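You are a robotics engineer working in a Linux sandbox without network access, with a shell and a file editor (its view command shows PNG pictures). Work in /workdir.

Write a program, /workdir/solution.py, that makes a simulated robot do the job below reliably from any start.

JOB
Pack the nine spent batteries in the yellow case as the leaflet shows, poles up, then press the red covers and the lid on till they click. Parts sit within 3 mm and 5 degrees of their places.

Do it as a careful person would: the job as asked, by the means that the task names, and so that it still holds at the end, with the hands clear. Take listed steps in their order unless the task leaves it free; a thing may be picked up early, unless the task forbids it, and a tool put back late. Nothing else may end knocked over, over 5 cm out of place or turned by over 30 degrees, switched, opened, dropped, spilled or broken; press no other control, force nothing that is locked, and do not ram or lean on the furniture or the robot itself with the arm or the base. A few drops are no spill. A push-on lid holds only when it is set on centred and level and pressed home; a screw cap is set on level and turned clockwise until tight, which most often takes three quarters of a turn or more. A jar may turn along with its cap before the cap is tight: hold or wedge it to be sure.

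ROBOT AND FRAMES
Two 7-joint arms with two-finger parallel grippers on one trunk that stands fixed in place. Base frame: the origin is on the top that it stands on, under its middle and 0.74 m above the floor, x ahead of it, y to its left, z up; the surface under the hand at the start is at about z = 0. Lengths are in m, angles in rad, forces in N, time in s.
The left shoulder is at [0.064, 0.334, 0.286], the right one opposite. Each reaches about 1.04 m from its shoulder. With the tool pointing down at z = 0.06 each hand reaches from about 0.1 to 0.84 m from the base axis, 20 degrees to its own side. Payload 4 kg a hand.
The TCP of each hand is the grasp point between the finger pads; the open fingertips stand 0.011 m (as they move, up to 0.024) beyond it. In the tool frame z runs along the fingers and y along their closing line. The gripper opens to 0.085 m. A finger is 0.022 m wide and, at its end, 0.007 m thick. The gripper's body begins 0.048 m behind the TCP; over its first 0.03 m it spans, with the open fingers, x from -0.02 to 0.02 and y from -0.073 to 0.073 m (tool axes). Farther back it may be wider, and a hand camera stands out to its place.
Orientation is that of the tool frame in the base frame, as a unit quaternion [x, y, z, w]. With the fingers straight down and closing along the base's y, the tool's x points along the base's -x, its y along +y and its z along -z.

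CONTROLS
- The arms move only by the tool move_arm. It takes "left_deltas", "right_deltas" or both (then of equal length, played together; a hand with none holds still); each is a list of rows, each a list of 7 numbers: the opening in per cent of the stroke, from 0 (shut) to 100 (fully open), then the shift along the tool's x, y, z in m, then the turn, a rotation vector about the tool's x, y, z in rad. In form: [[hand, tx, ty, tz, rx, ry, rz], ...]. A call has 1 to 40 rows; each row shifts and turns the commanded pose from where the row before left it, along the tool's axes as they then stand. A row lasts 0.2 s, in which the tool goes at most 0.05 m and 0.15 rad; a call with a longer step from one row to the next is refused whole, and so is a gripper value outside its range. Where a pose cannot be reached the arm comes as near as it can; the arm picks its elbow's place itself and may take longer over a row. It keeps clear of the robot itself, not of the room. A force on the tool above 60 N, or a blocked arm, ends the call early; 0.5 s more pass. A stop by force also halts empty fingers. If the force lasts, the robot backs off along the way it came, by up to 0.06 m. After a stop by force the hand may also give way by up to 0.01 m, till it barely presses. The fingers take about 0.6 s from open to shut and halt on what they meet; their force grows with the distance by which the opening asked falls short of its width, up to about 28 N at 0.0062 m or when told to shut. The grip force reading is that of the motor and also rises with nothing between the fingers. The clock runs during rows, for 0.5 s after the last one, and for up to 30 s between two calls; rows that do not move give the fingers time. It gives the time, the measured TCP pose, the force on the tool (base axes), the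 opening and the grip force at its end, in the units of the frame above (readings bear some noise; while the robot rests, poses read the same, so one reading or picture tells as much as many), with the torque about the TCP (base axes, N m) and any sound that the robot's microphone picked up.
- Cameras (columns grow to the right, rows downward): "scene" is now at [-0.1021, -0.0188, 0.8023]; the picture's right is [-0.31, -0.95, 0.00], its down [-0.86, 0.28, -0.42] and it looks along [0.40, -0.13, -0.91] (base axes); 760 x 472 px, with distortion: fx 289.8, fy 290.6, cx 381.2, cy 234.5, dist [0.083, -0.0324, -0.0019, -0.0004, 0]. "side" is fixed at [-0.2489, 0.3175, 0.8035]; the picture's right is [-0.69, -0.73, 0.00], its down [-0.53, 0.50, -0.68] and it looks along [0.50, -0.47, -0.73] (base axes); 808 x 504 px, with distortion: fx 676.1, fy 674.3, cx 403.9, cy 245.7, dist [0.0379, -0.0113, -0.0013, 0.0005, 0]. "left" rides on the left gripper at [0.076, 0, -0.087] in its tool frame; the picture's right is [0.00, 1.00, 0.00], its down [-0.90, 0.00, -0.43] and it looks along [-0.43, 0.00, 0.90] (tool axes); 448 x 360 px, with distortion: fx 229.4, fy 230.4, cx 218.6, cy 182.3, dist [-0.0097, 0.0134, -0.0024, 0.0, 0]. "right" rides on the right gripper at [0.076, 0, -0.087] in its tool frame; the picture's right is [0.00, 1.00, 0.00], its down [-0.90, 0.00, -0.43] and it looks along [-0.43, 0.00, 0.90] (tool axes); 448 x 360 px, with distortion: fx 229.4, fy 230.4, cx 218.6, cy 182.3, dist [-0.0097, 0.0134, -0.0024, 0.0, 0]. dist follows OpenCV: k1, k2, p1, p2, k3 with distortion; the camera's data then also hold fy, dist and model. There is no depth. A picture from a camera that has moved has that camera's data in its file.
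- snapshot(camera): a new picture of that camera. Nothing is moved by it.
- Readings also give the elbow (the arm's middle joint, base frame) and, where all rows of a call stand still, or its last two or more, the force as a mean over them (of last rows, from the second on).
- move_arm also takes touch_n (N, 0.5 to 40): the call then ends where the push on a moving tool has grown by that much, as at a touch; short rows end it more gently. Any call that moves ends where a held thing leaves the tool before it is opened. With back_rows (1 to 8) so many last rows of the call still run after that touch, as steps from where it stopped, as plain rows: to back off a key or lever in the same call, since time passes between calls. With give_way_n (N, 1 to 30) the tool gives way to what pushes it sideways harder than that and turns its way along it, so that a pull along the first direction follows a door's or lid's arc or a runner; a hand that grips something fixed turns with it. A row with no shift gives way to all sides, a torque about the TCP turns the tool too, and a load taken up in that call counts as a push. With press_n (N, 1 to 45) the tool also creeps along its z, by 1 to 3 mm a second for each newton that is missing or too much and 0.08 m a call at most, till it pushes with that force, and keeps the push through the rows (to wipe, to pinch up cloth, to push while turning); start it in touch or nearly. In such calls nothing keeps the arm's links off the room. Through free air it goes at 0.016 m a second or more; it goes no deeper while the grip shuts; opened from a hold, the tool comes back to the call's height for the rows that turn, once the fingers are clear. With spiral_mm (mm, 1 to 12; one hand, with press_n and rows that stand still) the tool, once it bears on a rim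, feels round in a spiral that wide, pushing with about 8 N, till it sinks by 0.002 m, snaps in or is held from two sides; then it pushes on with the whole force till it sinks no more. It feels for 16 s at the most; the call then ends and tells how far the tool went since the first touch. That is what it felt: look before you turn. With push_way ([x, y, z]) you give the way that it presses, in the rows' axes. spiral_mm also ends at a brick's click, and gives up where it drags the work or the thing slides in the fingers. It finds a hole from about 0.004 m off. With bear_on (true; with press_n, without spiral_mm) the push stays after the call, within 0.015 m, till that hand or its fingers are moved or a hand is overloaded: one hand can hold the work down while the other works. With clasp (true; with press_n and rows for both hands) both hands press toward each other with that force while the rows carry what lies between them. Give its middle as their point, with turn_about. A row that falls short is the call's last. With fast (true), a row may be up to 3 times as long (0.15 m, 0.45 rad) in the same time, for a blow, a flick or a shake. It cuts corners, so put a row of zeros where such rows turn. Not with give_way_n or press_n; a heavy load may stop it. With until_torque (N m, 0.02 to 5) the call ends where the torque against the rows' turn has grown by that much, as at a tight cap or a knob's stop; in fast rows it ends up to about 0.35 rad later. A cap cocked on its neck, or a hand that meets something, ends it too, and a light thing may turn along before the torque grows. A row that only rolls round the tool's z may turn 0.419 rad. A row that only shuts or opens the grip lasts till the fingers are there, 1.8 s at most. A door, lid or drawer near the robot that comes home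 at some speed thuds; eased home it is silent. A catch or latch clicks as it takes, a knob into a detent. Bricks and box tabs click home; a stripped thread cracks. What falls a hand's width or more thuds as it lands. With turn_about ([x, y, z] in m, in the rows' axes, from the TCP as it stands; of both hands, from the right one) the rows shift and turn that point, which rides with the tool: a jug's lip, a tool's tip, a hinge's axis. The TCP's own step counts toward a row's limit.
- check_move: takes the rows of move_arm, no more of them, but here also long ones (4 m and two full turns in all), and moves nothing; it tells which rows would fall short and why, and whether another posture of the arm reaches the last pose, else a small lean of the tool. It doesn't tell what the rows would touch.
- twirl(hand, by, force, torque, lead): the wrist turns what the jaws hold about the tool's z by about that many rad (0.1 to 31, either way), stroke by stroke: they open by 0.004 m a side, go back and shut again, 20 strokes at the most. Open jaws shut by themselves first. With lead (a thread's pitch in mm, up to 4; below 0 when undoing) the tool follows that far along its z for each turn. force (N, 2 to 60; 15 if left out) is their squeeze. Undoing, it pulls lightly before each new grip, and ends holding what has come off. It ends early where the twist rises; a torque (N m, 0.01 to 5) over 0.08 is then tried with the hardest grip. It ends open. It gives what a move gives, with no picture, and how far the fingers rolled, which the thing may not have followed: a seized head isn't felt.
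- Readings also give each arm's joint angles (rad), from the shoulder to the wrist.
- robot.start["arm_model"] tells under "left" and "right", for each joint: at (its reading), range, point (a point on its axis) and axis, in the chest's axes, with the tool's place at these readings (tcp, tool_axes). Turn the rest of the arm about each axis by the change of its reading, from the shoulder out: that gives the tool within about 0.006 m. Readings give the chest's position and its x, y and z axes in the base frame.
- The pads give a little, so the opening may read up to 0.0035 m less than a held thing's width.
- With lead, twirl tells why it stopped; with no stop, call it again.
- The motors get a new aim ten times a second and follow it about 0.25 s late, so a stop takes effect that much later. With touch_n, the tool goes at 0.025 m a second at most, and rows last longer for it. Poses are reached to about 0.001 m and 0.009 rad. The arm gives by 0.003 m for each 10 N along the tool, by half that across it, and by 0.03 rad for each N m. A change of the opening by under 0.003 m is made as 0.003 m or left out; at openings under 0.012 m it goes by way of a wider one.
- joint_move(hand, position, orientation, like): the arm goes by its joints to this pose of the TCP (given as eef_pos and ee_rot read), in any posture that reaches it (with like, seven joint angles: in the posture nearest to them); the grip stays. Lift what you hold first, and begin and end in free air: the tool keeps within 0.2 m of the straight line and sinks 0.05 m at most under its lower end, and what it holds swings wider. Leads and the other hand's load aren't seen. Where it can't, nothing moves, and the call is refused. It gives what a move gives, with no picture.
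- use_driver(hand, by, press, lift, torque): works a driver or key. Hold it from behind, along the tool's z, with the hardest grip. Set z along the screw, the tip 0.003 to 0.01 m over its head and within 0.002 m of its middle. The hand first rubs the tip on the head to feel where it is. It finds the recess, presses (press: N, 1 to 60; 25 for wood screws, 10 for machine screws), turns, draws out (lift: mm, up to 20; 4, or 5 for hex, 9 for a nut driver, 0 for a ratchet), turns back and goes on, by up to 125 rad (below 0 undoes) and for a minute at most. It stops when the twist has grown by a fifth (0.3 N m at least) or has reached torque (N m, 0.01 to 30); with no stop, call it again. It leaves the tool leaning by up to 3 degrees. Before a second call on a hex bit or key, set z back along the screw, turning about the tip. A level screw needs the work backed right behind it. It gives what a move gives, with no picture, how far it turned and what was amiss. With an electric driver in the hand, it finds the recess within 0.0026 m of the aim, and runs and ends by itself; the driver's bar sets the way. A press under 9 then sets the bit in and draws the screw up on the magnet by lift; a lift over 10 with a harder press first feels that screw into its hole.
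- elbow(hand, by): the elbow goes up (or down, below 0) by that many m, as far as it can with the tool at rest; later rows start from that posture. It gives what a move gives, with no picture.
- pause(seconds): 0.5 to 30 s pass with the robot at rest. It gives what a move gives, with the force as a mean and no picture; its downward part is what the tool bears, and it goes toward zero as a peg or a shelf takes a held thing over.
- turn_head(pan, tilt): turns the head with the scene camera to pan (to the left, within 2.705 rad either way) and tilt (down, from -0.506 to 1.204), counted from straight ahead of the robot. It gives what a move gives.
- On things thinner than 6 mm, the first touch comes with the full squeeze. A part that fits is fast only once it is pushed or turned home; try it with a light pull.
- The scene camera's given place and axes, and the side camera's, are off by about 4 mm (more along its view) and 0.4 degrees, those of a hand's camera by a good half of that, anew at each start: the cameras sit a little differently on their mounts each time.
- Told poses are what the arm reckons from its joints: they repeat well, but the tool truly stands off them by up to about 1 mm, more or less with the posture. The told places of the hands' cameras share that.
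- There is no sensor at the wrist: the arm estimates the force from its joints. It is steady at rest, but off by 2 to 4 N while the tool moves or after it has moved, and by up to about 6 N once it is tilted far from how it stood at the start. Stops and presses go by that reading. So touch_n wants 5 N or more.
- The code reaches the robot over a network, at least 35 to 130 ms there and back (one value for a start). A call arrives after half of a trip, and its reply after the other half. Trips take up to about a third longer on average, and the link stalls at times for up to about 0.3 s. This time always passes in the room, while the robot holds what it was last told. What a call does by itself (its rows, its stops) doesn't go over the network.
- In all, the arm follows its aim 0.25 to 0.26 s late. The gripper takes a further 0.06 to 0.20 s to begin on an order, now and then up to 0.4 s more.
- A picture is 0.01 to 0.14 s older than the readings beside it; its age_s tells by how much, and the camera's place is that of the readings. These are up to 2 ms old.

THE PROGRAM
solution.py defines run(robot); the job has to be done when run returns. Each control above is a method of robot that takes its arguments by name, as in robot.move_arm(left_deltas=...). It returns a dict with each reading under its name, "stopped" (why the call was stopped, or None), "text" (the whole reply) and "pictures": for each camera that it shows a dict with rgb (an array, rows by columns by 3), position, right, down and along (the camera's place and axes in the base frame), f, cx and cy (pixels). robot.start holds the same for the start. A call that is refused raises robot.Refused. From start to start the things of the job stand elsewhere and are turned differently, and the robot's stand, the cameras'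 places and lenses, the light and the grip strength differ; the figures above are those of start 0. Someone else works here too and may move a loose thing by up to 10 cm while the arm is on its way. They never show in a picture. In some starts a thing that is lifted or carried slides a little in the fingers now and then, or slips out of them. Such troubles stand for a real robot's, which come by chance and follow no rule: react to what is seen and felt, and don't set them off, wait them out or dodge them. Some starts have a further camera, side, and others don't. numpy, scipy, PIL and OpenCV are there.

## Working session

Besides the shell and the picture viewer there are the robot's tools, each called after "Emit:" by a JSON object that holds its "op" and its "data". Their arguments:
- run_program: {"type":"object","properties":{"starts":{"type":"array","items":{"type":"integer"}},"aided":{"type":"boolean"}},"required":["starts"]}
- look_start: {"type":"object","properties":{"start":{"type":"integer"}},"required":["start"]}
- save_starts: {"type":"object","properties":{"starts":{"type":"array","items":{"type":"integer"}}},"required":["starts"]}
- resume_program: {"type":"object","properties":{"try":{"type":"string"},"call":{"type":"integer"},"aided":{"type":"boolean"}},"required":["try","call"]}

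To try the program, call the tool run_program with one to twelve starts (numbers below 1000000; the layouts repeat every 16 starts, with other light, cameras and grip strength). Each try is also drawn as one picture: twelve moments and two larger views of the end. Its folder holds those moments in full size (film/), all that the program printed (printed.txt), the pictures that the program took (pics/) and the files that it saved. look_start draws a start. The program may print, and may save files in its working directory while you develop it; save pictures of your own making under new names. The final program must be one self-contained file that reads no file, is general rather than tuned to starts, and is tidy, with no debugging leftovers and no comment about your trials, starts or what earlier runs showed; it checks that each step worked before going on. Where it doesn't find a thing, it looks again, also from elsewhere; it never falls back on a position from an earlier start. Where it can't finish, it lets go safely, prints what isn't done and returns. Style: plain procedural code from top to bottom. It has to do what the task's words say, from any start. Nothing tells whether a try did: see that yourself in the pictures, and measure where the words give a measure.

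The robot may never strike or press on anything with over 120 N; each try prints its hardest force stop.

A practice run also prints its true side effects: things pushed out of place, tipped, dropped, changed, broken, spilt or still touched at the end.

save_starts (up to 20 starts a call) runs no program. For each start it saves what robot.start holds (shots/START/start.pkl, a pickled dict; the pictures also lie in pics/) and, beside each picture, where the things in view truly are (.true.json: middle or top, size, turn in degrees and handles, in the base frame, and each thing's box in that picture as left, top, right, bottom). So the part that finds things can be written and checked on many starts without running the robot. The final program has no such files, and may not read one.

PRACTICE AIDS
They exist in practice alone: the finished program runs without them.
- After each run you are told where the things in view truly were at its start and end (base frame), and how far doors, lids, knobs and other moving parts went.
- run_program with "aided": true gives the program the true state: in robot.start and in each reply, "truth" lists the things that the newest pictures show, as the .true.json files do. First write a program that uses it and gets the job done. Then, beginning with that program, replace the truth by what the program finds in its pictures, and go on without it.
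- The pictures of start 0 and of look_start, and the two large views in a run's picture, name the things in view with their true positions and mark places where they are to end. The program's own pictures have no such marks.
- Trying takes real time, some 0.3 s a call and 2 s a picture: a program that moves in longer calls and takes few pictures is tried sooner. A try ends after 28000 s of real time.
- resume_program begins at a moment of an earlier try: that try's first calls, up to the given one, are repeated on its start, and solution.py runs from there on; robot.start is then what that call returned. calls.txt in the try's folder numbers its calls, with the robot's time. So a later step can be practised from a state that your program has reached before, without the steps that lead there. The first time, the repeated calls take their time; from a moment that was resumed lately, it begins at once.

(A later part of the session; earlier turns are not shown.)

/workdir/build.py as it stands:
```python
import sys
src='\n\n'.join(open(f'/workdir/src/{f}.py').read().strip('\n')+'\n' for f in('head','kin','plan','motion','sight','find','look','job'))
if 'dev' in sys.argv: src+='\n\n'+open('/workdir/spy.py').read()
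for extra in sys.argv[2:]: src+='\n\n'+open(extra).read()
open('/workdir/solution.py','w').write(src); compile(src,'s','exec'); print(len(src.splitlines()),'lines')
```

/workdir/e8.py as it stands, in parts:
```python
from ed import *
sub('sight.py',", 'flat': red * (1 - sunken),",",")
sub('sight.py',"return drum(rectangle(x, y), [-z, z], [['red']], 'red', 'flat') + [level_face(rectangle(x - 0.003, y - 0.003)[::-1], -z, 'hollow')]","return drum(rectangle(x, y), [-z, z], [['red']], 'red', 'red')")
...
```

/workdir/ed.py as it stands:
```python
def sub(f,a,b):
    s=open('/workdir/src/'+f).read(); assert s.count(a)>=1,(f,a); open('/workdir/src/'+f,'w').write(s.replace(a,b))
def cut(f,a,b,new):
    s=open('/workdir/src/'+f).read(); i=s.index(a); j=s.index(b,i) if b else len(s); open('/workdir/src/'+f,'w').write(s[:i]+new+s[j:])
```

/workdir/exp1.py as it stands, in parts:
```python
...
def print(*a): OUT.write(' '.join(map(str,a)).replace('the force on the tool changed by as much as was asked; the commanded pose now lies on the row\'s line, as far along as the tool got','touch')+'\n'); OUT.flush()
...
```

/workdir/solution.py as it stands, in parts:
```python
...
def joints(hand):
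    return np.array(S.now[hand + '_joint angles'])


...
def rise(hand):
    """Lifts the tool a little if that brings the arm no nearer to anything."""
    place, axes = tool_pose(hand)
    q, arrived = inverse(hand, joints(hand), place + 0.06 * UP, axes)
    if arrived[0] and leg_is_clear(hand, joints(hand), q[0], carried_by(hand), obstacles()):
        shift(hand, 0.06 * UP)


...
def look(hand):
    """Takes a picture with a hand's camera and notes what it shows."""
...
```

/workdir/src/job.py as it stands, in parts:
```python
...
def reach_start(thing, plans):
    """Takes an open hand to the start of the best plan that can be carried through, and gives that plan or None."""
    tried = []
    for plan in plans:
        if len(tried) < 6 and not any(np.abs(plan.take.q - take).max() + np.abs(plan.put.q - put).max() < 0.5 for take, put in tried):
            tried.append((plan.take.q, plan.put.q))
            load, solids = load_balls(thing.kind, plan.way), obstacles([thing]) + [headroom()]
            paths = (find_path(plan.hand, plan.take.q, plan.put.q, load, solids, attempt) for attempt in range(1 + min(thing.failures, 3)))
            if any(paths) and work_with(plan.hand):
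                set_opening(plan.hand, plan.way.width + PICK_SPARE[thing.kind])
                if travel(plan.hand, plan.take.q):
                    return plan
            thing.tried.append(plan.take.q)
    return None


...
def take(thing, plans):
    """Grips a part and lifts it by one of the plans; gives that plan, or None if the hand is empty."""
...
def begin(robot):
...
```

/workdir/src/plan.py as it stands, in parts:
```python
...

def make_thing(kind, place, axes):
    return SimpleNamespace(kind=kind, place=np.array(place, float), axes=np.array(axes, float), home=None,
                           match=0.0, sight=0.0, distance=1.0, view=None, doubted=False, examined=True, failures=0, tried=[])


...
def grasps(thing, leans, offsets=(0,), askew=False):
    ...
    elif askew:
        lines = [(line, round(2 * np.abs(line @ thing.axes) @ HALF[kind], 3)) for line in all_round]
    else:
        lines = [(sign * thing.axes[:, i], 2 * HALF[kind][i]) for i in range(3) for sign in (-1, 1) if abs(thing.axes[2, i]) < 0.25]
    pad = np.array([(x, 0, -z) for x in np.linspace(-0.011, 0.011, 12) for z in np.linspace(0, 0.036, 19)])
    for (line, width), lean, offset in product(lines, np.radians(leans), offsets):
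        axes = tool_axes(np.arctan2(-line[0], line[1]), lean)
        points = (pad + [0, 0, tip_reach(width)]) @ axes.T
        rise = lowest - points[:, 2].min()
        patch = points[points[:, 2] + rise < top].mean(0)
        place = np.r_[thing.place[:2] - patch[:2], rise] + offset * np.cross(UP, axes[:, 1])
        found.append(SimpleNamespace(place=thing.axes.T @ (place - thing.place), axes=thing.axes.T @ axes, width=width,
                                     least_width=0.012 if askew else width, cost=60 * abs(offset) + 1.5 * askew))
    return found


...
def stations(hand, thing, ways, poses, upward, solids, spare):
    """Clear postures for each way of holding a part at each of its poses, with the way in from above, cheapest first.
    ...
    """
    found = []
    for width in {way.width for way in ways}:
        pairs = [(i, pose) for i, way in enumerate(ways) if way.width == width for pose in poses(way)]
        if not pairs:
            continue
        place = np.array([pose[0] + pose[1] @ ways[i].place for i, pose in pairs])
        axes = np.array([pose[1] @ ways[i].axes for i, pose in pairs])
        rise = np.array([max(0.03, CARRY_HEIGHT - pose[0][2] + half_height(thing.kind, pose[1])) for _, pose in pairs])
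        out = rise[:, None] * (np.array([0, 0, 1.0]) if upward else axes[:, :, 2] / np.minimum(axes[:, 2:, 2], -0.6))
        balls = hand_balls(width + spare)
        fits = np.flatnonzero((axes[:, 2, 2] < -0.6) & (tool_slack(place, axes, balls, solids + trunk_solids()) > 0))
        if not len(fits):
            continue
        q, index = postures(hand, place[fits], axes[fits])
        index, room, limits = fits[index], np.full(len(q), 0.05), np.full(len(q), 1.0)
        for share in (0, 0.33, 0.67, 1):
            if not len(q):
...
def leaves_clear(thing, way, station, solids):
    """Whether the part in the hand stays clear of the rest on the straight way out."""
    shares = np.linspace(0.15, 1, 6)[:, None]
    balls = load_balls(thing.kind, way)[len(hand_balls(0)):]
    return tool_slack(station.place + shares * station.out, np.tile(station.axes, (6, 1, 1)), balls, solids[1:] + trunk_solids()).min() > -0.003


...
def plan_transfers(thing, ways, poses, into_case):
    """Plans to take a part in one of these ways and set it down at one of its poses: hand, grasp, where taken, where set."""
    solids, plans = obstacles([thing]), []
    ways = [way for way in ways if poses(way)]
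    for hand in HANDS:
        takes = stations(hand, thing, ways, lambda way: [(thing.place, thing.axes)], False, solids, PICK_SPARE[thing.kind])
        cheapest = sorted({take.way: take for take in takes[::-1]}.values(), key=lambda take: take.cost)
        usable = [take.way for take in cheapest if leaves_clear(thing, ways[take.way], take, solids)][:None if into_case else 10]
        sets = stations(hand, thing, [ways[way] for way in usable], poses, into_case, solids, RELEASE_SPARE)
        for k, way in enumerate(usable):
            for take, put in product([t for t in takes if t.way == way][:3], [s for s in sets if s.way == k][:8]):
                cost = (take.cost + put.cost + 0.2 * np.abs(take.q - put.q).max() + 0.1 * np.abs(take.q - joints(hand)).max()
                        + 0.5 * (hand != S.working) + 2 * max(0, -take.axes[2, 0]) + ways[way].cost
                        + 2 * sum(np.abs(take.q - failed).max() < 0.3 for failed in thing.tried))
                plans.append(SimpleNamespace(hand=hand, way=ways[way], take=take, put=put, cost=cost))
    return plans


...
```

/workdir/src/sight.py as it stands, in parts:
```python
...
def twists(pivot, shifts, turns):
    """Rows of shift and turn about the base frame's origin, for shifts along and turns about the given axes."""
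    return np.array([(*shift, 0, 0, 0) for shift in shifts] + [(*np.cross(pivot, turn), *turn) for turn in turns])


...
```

```bash
cd /workdir && python3 - <<'EOF'
import glob,re,collections
n=collections.Counter(); tot=collections.Counter()
for f in sorted(glob.glob('runs/0[23]*/out.txt')):
    L=open(f).read().split('\n'); last=None
    forced=any('DROP' in l for l in L)
    for l in L:
        m=re.match(r'\s*close_in (\w[\w ]*)\[.*plan\((\w+) lean (\d+)',l)
        if m: last=m.groups(); tot[last[:2]]+=1
        if 'left the tool' in l: n[last[:2]]+=1; print(f[5:-8],forced,last,l.strip()[:50])
print(n); print(tot)
EOF
grep -n -B12 -A6 "CASE True \[-2" runs/032_start1820/out.txt | cut -c1-170
```

```text
020_start0 True ('block', 'left', '19') # 364 joint_move  l [ 335.1 -367.8  129.6] F [0.8,
020_start0 True ('block', 'left', '0') # 509 move_arm  l [350.2 130.   56.4] F [0.0, 0.3,
020_start0 True ('block', 'left', '0') # 511 move_arm  l [350.3 130.   94.6] F [1.1, 2.1,
020_start12 True ('large cell', 'left', '0') # 78 move_arm  l [ 126.1 -177.6  149.7] F [0.3, 0.
020_start12 True ('large cell', 'right', '0') # 428 joint_move  r [208.8 -20.9 118.8] F [-0.3, -
020_start12 True ('large cell', 'right', '0') # 1006 move_arm  r [399.8  99.8 122.5] F [0.0, -1.
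026_start5 True ('large cell', 'right', '0') # 99 move_arm  r [148.8  77.3 150.3] F [0.4, 0.9, 
030_start1215 False ('medium cell', 'right', '0') # 134 move_arm  r [153.8 -69.8 148. ] F [0.6, 0.8,
030_start1215 False ('block', 'left', '0') # 392 move_arm  l [379.7 -60.2 148.3] F [0.0, -0.1
031_start1414 False ('block', 'left', '0') # 211 move_arm  l [147.3 -76.1 147.9] F [-1.3, -0.
031_start1414 False ('block', 'left', '0') # 263 move_arm  l [ 253.2 -260.8  141.6] F [-1.1, 
031_start1700 False ('block', 'left', '0') # 217 move_arm  l [ 373.5 -256.   147.2] F [0.3, -
031_start1803 False ('block', 'left', '12') # 251 move_arm  l [ 187.5 -241.1  150.4] F [-0.1, 
031_start1803 False ('block', 'left', '12') # 289 move_arm  l [ 202.8 -233.7  148.2] F [0.0, -
032_start1837 False ('block', 'left', '12') # 236 move_arm  l [ 196.1 -249.3  150.1] F [-4.7, 
Counter({('block', 'left'): 10, ('large cell', 'right'): 3, ('large cell', 'left'): 1, ('medium cell', 'right'): 1})
Counter({('block', 'left'): 141, ('large cell', 'right'): 132, ('block', 'right'): 110, ('cover', 'left'): 110, ('cover', 'right'): 103, ('large cell', 'left'): 89, ('medium cell', 'left'): 69, ('medium cell', 'right'): 46, ('lid', 'left'): 34, ('lid', 'right'): 8})
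46- insert plan(left lean 0 cost 1.8) 0 # 88 cpu 10
47-    pic27 held err[-0.7  0.   0.4] tilt1 case err[ 0.4 -0.4  0.5] tilt0 yaw0
48-  sink left large cell [ 0.277 -0.196  0.063]  # 91 cpu 10
49-      # 93 move_arm  l [ 277.6 -196.1   84.7] F [0.9, -2.2, -1.1] w 0.0329 stopped in row 4 (left hand): touch 
50-      # 94 move_arm SPIRAL l [ 274.6 -191.    62.7] F [-3.0, -3.3, 4.6] w 0.0329  
51-  leave_packed left [0.    0.    0.087] 0  # 95 cpu 10
52-pack large cell 1 # 99 cpu 10
53- parts_to_take large cell # 99 cpu 10
54- take large cell[440. -23.  30.]up1 [1152] # 99 cpu 11
55-  close_in large cell[440. -23.  30.]up1 plan(left lean 0 cost 1.3) # 101 cpu 11
56- insert plan(left lean 0 cost 1.3) 1 # 109 cpu 11
57-    pic32 held err[ 0.4 -0.1  0.2] tilt0 case err[-1.   3.6  0.5] tilt0 yaw1
58:   CASE True [-2.114  4.198  0.   ]
59-  sink left large cell [ 0.274 -0.238  0.062]  # 112 cpu 11
60-  leave_packed left [0.    0.    0.087] 1  # 114 cpu 11
61-pack large cell 2 # 118 cpu 11
62- parts_to_take large cell # 118 cpu 11
63- take large cell[ 123. -178.   30.]up1 [264] # 118 cpu 11
64-  close_in large cell[ 123. -178.   30.]up1 plan(left lean 0 cost 1.6) # 121 cpu 11
```

```bash
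cd /workdir && cat src/kin.py; python3 -m pyflakes src/head.py 2>/dev/null | head -3
```

```text
# ---------------------------------------------------------------- kinematics

def unit(vectors):
    return vectors / np.maximum(np.linalg.norm(vectors, axis=-1, keepdims=True), 1e-12)


def turn_z(angle):
    c, s = np.cos(angle), np.sin(angle)
    return np.array([[c, -s, 0.0], [s, c, 0.0], [0.0, 0.0, 1.0]])


def turn_y(angle):
    c, s = np.cos(angle), np.sin(angle)
    return np.array([[c, 0.0, s], [0.0, 1.0, 0.0], [-s, 0.0, c]])


def tool_axes(yaw, lean=0.0):
    """Tool pointing down, its camera looking toward yaw; lean swings the fingertips that way."""
    return turn_z(yaw) @ turn_y(-lean) @ np.diag([-1.0, 1.0, -1.0])


def forward(hand, q):
    """Joint points, joint axes, TCP and tool axes for each row of joint angles."""
    model = S.arm[hand]
    q = np.atleast_2d(q)
    rot, shift = np.tile(np.eye(3), (len(q), 1, 1)), np.tile(S.chest, (len(q), 1))
    points, axes = [], []
    for i in range(7):
        point, axis = model['point'][i], model['axis'][i] / np.linalg.norm(model['axis'][i])
        points.append(rot @ point + shift)
        axes.append(rot @ axis)
        cross = np.cross(np.eye(3), axis)
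        angle = (q[:, i] - model['at'][i])[:, None, None]
        rot = rot @ (np.eye(3) + np.sin(angle) * cross + (1 - np.cos(angle)) * (cross @ cross))
        shift = points[-1] - rot @ point
    return np.stack(points, 1), np.stack(axes, 1), rot @ model['tcp'] + shift, rot @ model['tool_axes'].T


def inverse(hand, q, place, axes, rounds=6):
    """Least-motion steps from each row of q to its tool pose. Gives the angles and which arrived."""
    q = np.array(np.atleast_2d(q), float)
    for i in range(rounds + 1):
        points, joint_axes, tcp, tool = forward(hand, q)
        miss = np.hstack([place - tcp, Rotation.from_matrix(axes @ tool.transpose(0, 2, 1)).as_rotvec()])
        if i == rounds:
            return q, (np.abs(miss) * [1, 1, 1, 0.3, 0.3, 0.3]).max(1) < 0.0006
        jacobian = np.concatenate([np.cross(joint_axes, tcp[:, None] - points), joint_axes], 2)
        gram = jacobian.transpose(0, 2, 1) @ jacobian + 1e-5 * np.eye(6)
        step = (jacobian @ np.linalg.solve(gram, miss[..., None]))[..., 0]
        q += step / np.maximum(1.0, np.abs(step).max(1, keepdims=True) / 0.3)


def postures(hand, place, axes):
    """Joint angles with the elbow swung to several sides for each tool pose, and the pose each belongs to."""
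    points, hinge, tcp, tool = (value[0] for value in forward(hand, np.zeros(7)))
    upper, fore = points[3, 2] - points[1, 2], points[5, 2] - points[3, 2]
    index = np.repeat(np.arange(len(place)), len(SWIVELS) * 2)
    swivel, flip = np.tile(np.array(list(product(SWIVELS, (1, -1)))), (len(place), 1)).T
    span = place[index] - axes[index, :, 2] * (tcp[2] - points[5, 2]) - [points[0, 0], points[0, 1], points[1, 2]]
    length = np.linalg.norm(span, axis=1, keepdims=True)
    side = unit(np.cross(span, [0, 0, 1.0]))
    outward = np.cos(swivel)[:, None] * np.cross(side, span / length) + np.sin(swivel)[:, None] * side
    along = np.clip((length ** 2 + upper ** 2 - fore ** 2) / (2 * length), -upper, upper - 0.001)
    elbow = along * span / length + np.sqrt(upper ** 2 - along ** 2) * outward
    rot, q = np.tile(np.eye(3), (len(index), 1, 1)), np.zeros((len(index), 7))
    for i, aim, sign in ((0, elbow, flip), (2, span - elbow, flip ** 2), (4, axes[index, :, 2], flip ** 2)):
        aim = unit(np.einsum('nji,nj->ni', rot, aim))
        bends_to = sign[:, None] * np.cross(hinge[i + 1], [0, 0, 1.0])
        q[:, i] = np.arctan2(np.cross(bends_to, aim) @ hinge[i], (bends_to * aim).sum(1))
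        q[:, i + 1] = sign * np.arccos(np.clip(aim[:, 2], -1, 1))
        for k in (i, i + 1):
            rot = rot @ Rotation.from_rotvec(q[:, k, None] * unit(hinge[k])).as_matrix()
    wanted = np.einsum('nji,nj->ni', rot, axes[index, :, 0])
    q[:, 6] = np.arctan2(np.cross(tool[:, 0], wanted) @ hinge[6], wanted @ tool[:, 0])
    keep = (np.abs(q[:, 2]) < 1.9) & (length[:, 0] < upper + fore) & (limit_room(hand, q) > -0.1)
    if not keep.any():
        return q[keep], index[keep]
    q, arrived = inverse(hand, q[keep], place[index[keep]], axes[index[keep]], 4)
    return q[arrived], index[keep][arrived]


def limit_room(hand, q):
    """How far each posture stays from the joints' ends, from the stretched arm and from the straight wrist."""
    low, high = S.arm[hand]['range'].T
    return np.min([(q - low).min(1), (high - q).min(1), q[:, 3] - 0.3, q[:, 5] - 0.05], 0)


# ---------------------------------------------------------------- the robot's shape

def tip_reach(opening):
    """How far the fingertips stand beyond the TCP."""
    return np.sqrt(0.0575 ** 2 - (opening / 2 - 0.0057) ** 2) - 0.0333


def hand_balls(opening):
    """Rows of x, y, z, radius in the tool frame that fill the gripper and its camera."""
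    half, tip = opening / 2, tip_reach(opening)
    knuckle = np.array([0.0552 + 0.081 * opening, -0.0635 - 0.28 * opening])
    elbow = np.array([half + 0.0255, tip - 0.051])
    balls = [(0, 0, -0.115, 0.04), (0, 0, -0.145, 0.04), (0.082, 0, -0.1, 0.021), (0.05, 0, -0.125, 0.015),
             (-0.046, 0, -0.1, 0.017), (-0.046, 0, -0.125, 0.017)]
    for side in (-1, 1):
        balls += [(x, side * (half + 0.004), tip - z, 0.0045) for x in (-0.0075, 0.0075) for z in (0.004, 0.014, 0.026)]
        balls += [(0, side * (half + 0.008), tip - 0.04, 0.0135), (0, side * (half + 0.004) * 0.7, -0.05, 0.019),
                  (0, side * 0.012, -0.085, 0.032), (0.058, side * 0.024, -0.165, 0.023)]
        balls += [(0, side * y, z, 0.013) for y, z in np.linspace(elbow - [0.004, 0], knuckle - [0.002, 0], 4)]
    return np.array(balls)


def robot_balls(hand, q, carried):
    """Centres (rows of q, balls, 3) and radii of the moving arm, then of the balls carried on the tool."""
    points, axes, tcp, tool = forward(hand, q)
    centres, radii = [], []
    for first, last, share, hinge, spread, radius in ARM_BALLS:
        middle = points[:, first] + share * (points[:, last] - points[:, first])
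        for side in (-spread, spread) if spread else (0.0,):
            centres.append(middle + side * axes[:, hinge])
            radii.append(radius)
    on_tool = tcp[:, None] + carried[:, :3] @ tool.transpose(0, 2, 1)
    return np.concatenate([np.stack(centres, 1), on_tool], 1), np.r_[radii, carried[:, 3]]


def prism(centre, half, radius=0.0, axes=np.eye(3)):
    """A box of these half sizes, widened by radius along its own x and y."""
    return np.r_[centre, half, radius, np.ravel(axes)]


def gaps(points, solid):
    """Distance from each point to a prism; below zero inside it."""
    local = np.abs((points - solid[:3]) @ solid[7:].reshape(3, 3)) - solid[3:6]
    x, y, z = local[..., 0], local[..., 1], local[..., 2]
    flat = np.hypot(np.maximum(x, 0), np.maximum(y, 0)) + np.minimum(np.maximum(x, y), 0) - solid[6]
    return np.hypot(np.maximum(flat, 0), np.maximum(z, 0)) + np.minimum(np.maximum(flat, z), 0)


def trunk_solids():
    """The arms' bases and the head's post."""
    solids = [prism([0, 0, 0.05], [0, 0, 0.05], 0.05), prism([-0.02, 0, 0.11], [0.085, 0.022, 0.013], 0.008),
              prism([-0.058, 0, 0.46], [0, 0, 0.35], 0.02, turn_y(-0.155)), prism([-0.11, 0, 0.8], [0, 0, 0.05], 0.08)]
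    for hand in HANDS:
        foot = S.arm[hand]['point'][0] + S.chest
        solids.append(prism([foot[0] - 0.005, foot[1], 0.13], [0.005, 0, 0.13], 0.047))
    return solids


def arm_solids(hand, q):
    """Three cylinders round an arm."""
    points, _, tcp, _ = forward(hand, q)
    solids = []
    for start, end, radius in ((points[0, 1], points[0, 3], 0.075), (points[0, 3], points[0, 5], 0.065), (points[0, 5], tcp[0], 0.1)):
        z = unit(end - start)
        x = unit(np.cross(z, [0.6, 0.8, 0.01]))
        half = np.linalg.norm(end - start) / 2 + 0.045
        solids.append(prism((start + end) / 2, [0, 0, half], radius, np.stack([x, np.cross(z, x), z], 1)))
    return solids


def widened(solid, margin):
    return solid + np.r_[0, 0, 0, 0, 0, margin, margin, np.zeros(9)]


def ball_slack(centres, radii, solids):
    """For each set of balls, the least gap to any solid, counted up to 5 cm."""
    least = np.full(len(centres), 0.05)
    low, high = centres.min(0) - radii[:, None], centres.max(0) + radii[:, None]
    middle, extent = (low + high) / 2, np.linalg.norm(high - low, axis=1) / 2
    for solid in solids:
        near = gaps(middle, solid) < extent + 0.05
        if near.any():
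            least = np.minimum(least, (gaps(centres[:, near], solid) - radii[near]).min(1))
    return least


def tool_slack(place, axes, carried, solids):
    """The least gap between the balls on the tool and the solids, for each tool pose."""
    return ball_slack(place[:, None] + carried[:, :3] @ axes.transpose(0, 2, 1), carried[:, 3], solids)


def arm_slack(hand, q, carried, solids):
    """The least gap between an arm and the solids or the robot itself, for each posture."""
    q = np.atleast_2d(q)
    centres, radii = robot_balls(hand, q, carried)
    own = [widened(solid, 0.008) for solid in trunk_solids()] + [widened(solid, 0.02) for solid in arm_solids(other(hand), S.resting[other(hand)])]
    least = np.minimum(ball_slack(centres[:, 2:], radii[2:], solids), ball_slack(centres[:, 6:], radii[6:], own))
    on_tool = slice(len(radii) - len(carried), None)
    to_shoulder = np.linalg.norm(centres[:, on_tool, None] - centres[:, None, :7], axis=3) - radii[on_tool, None] - radii[:7]
    return np.minimum(least, to_shoulder.min((1, 2)) - 0.008)
```

```bash
cd /workdir && python3 - <<'EOF'
from ed import *
open('src/head.py','w').write('''"""Packs nine batteries into their case, presses the four pole covers on and closes the lid.

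The head's camera gives the room and the case's rough place. The hands' cameras are calibrated on the case and
find the parts by their colours and edges. Each part is taken by the arm that reaches it best, lowered into its
place by feel and checked by sight or by its click. A part that has dropped is looked for and set upright again.
"""
from itertools import islice, product
from types import SimpleNamespace

import cv2
import numpy as np
from scipy.sparse.csgraph import dijkstra
from scipy.spatial import cKDTree
from scipy.spatial.transform import Rotation

UP = np.array([0.0, 0.0, 1.0])

# ---------------------------------------------------------------- the robot

HANDS = ('left', 'right')
STROKE = 0.085
PARKED = np.array([0, -0.15, 0, 0.8, 0, 1.4, 0.0])
SWIVELS = np.radians([0, -25, 25, -50, 50])
# Balls along an arm: between two joints, share of the way, the hinge they flank, how far off, radius.
ARM_BALLS = [(1, 3, 0.0, 1, 0.025, 0.052), (1, 3, 0.17, 1, 0.027, 0.047), (1, 3, 0.33, 1, 0.012, 0.048), (1, 3, 0.5, 1, 0, 0.05),
             (1, 3, 0.67, 3, 0.012, 0.048), (1, 3, 0.83, 3, 0.027, 0.047), (1, 3, 1.0, 3, 0.025, 0.052),
             (3, 5, 0.22, 3, 0.027, 0.044), (3, 5, 0.44, 3, 0.012, 0.04), (3, 5, 0.64, 3, 0, 0.04), (3, 5, 0.82, 5, 0.018, 0.038),
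             (3, 5, 1.0, 5, 0.02, 0.04), (5, 6, 0.3, 5, 0.018, 0.038), (5, 6, 0.56, 5, 0, 0.04), (5, 6, 0.8, 5, 0, 0.04)]
# About how far a camera's mount and a told pose are off: three shifts and three turns.
MOUNT_ERROR, POSE_ERROR = [0.0025] * 3 + [0.004] * 3, [0.001] * 3 + [0.003] * 3

# ---------------------------------------------------------------- the parts

CELLS = ('large cell', 'medium cell')
# Half sizes along a part's own axes; z points to the poles.
HALF = {'large cell': np.array([0.0165, 0.0165, 0.0305]), 'medium cell': np.array([0.013, 0.013, 0.025]),
        'block': np.array([0.013, 0.0085, 0.024]), 'cover': np.array([0.0155, 0.011, 0.0065]),
        'lid': np.array([0.1205, 0.0605, 0.0425]), 'case': np.array([0.1205, 0.0605, 0.0165])}
HANDLE_WIDTH = 0.016
LEAFLET_SLOPE = 1.05
# The places in the case, along its own x and y, in the leaflet's order.
PLACES = {'large cell': [(-0.088, 0.027), (-0.041, 0.027), (0.006, 0.027)], 'medium cell': [(0.05, 0.027), (0.09, 0.027)],
          'block': [(x, -0.034) for x in (-0.084, -0.028, 0.028, 0.084)],
          'cover': [(x, -0.034) for x in (-0.084, -0.028, 0.028, 0.084)], 'lid': [(0.0, 0.0)]}
# Height of a part's underside when it is home, and when it first meets what it goes into.
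SEAT = {'large cell': 0.008, 'medium cell': 0.008, 'block': 0.008, 'cover': 0.047, 'lid': 0.016}
MOUTH = {'large cell': 0.0323, 'medium cell': 0.0323, 'block': 0.0323, 'cover': 0.056, 'lid': 0.0323}
# The push that takes a part home.
PRESS = {'cover': 20, 'lid': 28}

# ---------------------------------------------------------------- handling

# How high above an upright part's underside the fingertips end.
TIP_HEIGHT = {'large cell': 0.031, 'medium cell': 0.029, 'block': 0.029, 'cover': 0.0025, 'lid': 0.068}
# How much wider than a part the fingers open to take it and to let it go.
PICK_SPARE = {'large cell': 0.018, 'medium cell': 0.018, 'block': 0.016, 'cover': 0.014, 'lid': 0.02}
RELEASE_SPARE = 0.009
CARRY_HEIGHT = 0.095
# Grasps in the order in which they are tried: leans in degrees, offsets along the part, whether by the corners.
PACKING = [([0],), ([-12, 12],), ([-24, 24],)]
RIGHTING = [([-51, -45, -39, 39, 45, 51], [-0.012, -0.007, -0.003, 0, 0.003, 0.007, 0.012])]
SHIFTING = [([-26, -13, 0, 13, 26],), (np.linspace(-52, 52, 17), [-0.007, 0, 0.007]), (np.linspace(-52, 52, 9), [-0.006, 0, 0.006], True)]
# The gap kept to the walls and leaflets; it shrinks for a part that has been out of reach again and again.
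ROOM_MARGIN = 0.008
# Ways for the tool out of a narrow place.
LIFTS = [(0, 0, 0.05), (0, 0, 0.12), (0, 0, 0.22), (-0.07, 0, 0.03), (-0.14, 0, 0.08)]

# ---------------------------------------------------------------- seeing

# The colours by which a thing is first spotted, and about how high up it shows them.
SEED_COLOURS = {'large cell': ['blue'], 'medium cell': ['green'], 'block': ['spot', 'slate'],
                'cover': ['red'], 'lid': ['yellow'], 'case': ['slate']}
MARK_HEIGHT = {'large cell': 0.028, 'medium cell': 0.023, 'block': 0.04, 'cover': 0.008, 'lid': 0.078, 'case': 0.032}
# The match that shows a new thing, a part that is still where it was seen before, and a likeness worth a closer look.
NEW_MATCH = {'large cell': 0.23, 'medium cell': 0.3, 'block': 0.3, 'cover': 0.3, 'lid': 0.3, 'case': 0.22}
SAME_MATCH = {'large cell': 0.14, 'medium cell': 0.14, 'block': 0.2, 'cover': 0.22, 'lid': 0.18}
FAINT_MATCH = 0.17
# Leans of the tool for looking straight down and for looking from the side.
STEEP, OBLIQUE = (-0.1, 0.2), (0.3, 0.5)
# How far from a hand's camera parts are told apart, and how far from the case they are looked for.
SIGHT, WORK_ZONE = 0.45, 0.45

# All that is known of the robot and the table; begin() fills it.
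S = SimpleNamespace()


class Unfinished(Exception):
    """The job cannot be carried on."""
''')
sub('kin.py','rot, shift = np.tile','rot, origin = np.tile'); sub('kin.py','rot @ point + shift','rot @ point + origin'); sub('kin.py','        shift = points[-1]','        origin = points[-1]'); sub('kin.py',"model['tcp'] + shift","model['tcp'] + origin")
sub('sight.py','[(*shift, 0, 0, 0) for shift in shifts]','[(*way, 0, 0, 0) for way in shifts]')
sub('plan.py','rise = lowest - points','height = lowest - points'); sub('plan.py','points[:, 2] + rise < top','points[:, 2] + height < top'); sub('plan.py','patch[:2], rise]','patch[:2], height]')
sub('plan.py','rise = np.array([max','lift = np.array([max'); sub('plan.py','out = rise[:, None]','out = lift[:, None]')
sub('plan.py','takes = stations','picks = stations')
sub('plan.py','sorted({take.way: take for take in takes[::-1]}.values(), key=lambda take: take.cost)','sorted({pick.way: pick for pick in picks[::-1]}.values(), key=lambda pick: pick.cost)')
sub('plan.py','[take.way for take in cheapest if leaves_clear(thing, ways[take.way], take, solids)]','[pick.way for pick in cheapest if leaves_clear(thing, ways[pick.way], pick, solids)]')
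cut('plan.py','        sets = stations(hand','    return plans\n','''        puts = stations(hand, thing, [ways[way] for way in usable], poses, into_case, solids, RELEASE_SPARE)
        for k, way in enumerate(usable):
            for pick, put in product([pick for pick in picks if pick.way == way][:3], [put for put in puts if put.way == k][:8]):
                cost = (pick.cost + put.cost + 0.2 * np.abs(pick.q - put.q).max() + 0.1 * np.abs(pick.q - joints(hand)).max()
                        + 0.5 * (hand != S.working) + 2 * max(0, -pick.axes[2, 0]) + ways[way].cost
                        + 2 * sum(np.abs(pick.q - failed).max() < 0.3 for failed in thing.tried))
                plans.append(SimpleNamespace(hand=hand, way=ways[way], take=pick, put=put, cost=cost))
''')
sub('job.py','np.abs(plan.take.q - take).max() + np.abs(plan.put.q - put).max() < 0.5 for take, put in tried','np.abs(plan.take.q - pick).max() + np.abs(plan.put.q - put).max() < 0.5 for pick, put in tried')
sub('plan.py','''def make_thing(kind, place, axes):
''','''def make_thing(kind, place, axes):
    """A thing at a pose, with how well and from how far it was seen; home is its place in the case once it is packed."""
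''')
EOF
python3 build.py && python3 - <<'EOF'
import ast,builtins
src=open('/workdir/solution.py').read(); t=ast.parse(src)
top={n.name for n in t.body if isinstance(n,(ast.FunctionDef,ast.ClassDef))}|{x.id for n in t.body if isinstance(n,ast.Assign) for g in n.targets for x in ast.walk(g) if isinstance(x,ast.Name)}|{a.asname or a.name for n in t.body if isinstance(n,(ast.Import,ast.ImportFrom)) for a in n.names}
used={x.id for x in ast.walk(t) if isinstance(x,ast.Name) and isinstance(x.ctx,ast.Load)}
print('unused',top-used)
for f in t.body:
    if isinstance(f,ast.FunctionDef):
        st={x.id for x in ast.walk(f) if isinstance(x,ast.Name) and isinstance(x.ctx,ast.Store)}|{a.arg for x in ast.walk(f) if isinstance(x,ast.arguments) for a in x.args}|{x.name for x in ast.walk(f) if isinstance(x,(ast.FunctionDef,ast.ExceptHandler)) and x is not f}
        ld={x.id for x in ast.walk(f) if isinstance(x,ast.Name) and isinstance(x.ctx,ast.Load)}
        if st&top: print('shadow',f.name,st&top)
        if ld-st-top-set(dir(builtins)): print('undefined',f.name,ld-st-top-set(dir(builtins)))
        if st-ld-{'_',None}: print('unused local',f.name,st-ld-{'_',None})
print(max(map(len,src.splitlines())))
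EOF
grep -n -i -E "print|open\(|truth|debug|trial|start [0-9]" solution.py
```

```text
1776 lines
unused {'run'}
undefined play {'options'}
undefined move {'options'}
undefined shift {'options'}
unused local leads_on {'way'}
unused local press_home {'way'}
148
1024:    clear, trial = screened_before(view, thing), make_thing(thing.kind, thing.place, thing.axes)
1029:    if judge([clear], trial) > (SAME_MATCH[thing.kind] if is_upright(thing) else FAINT_MATCH):
1032:        if distance < max(thing.distance, 0.25) and (thing.distance > 0.2 or trial.match > 0.65 * thing.match):
1033:            thing.place, thing.axes, thing.match, thing.distance = trial.place, trial.axes, trial.match, distance
1775:        print(f'Not done: {trouble}. Still to be put in:', ', '.join(f'{count} {kind}' for kind, count in undone.items() if count) or 'nothing')
```

```bash
cd /workdir && python3 - <<'EOF'
import re
s=open('src/find.py').read(); open('src/find.py','w').write(re.sub(r'\btrial\b','refit',s))
EOF
python3 build.py && cp solution.py safe_v2.py
```

```text
1776 lines
```

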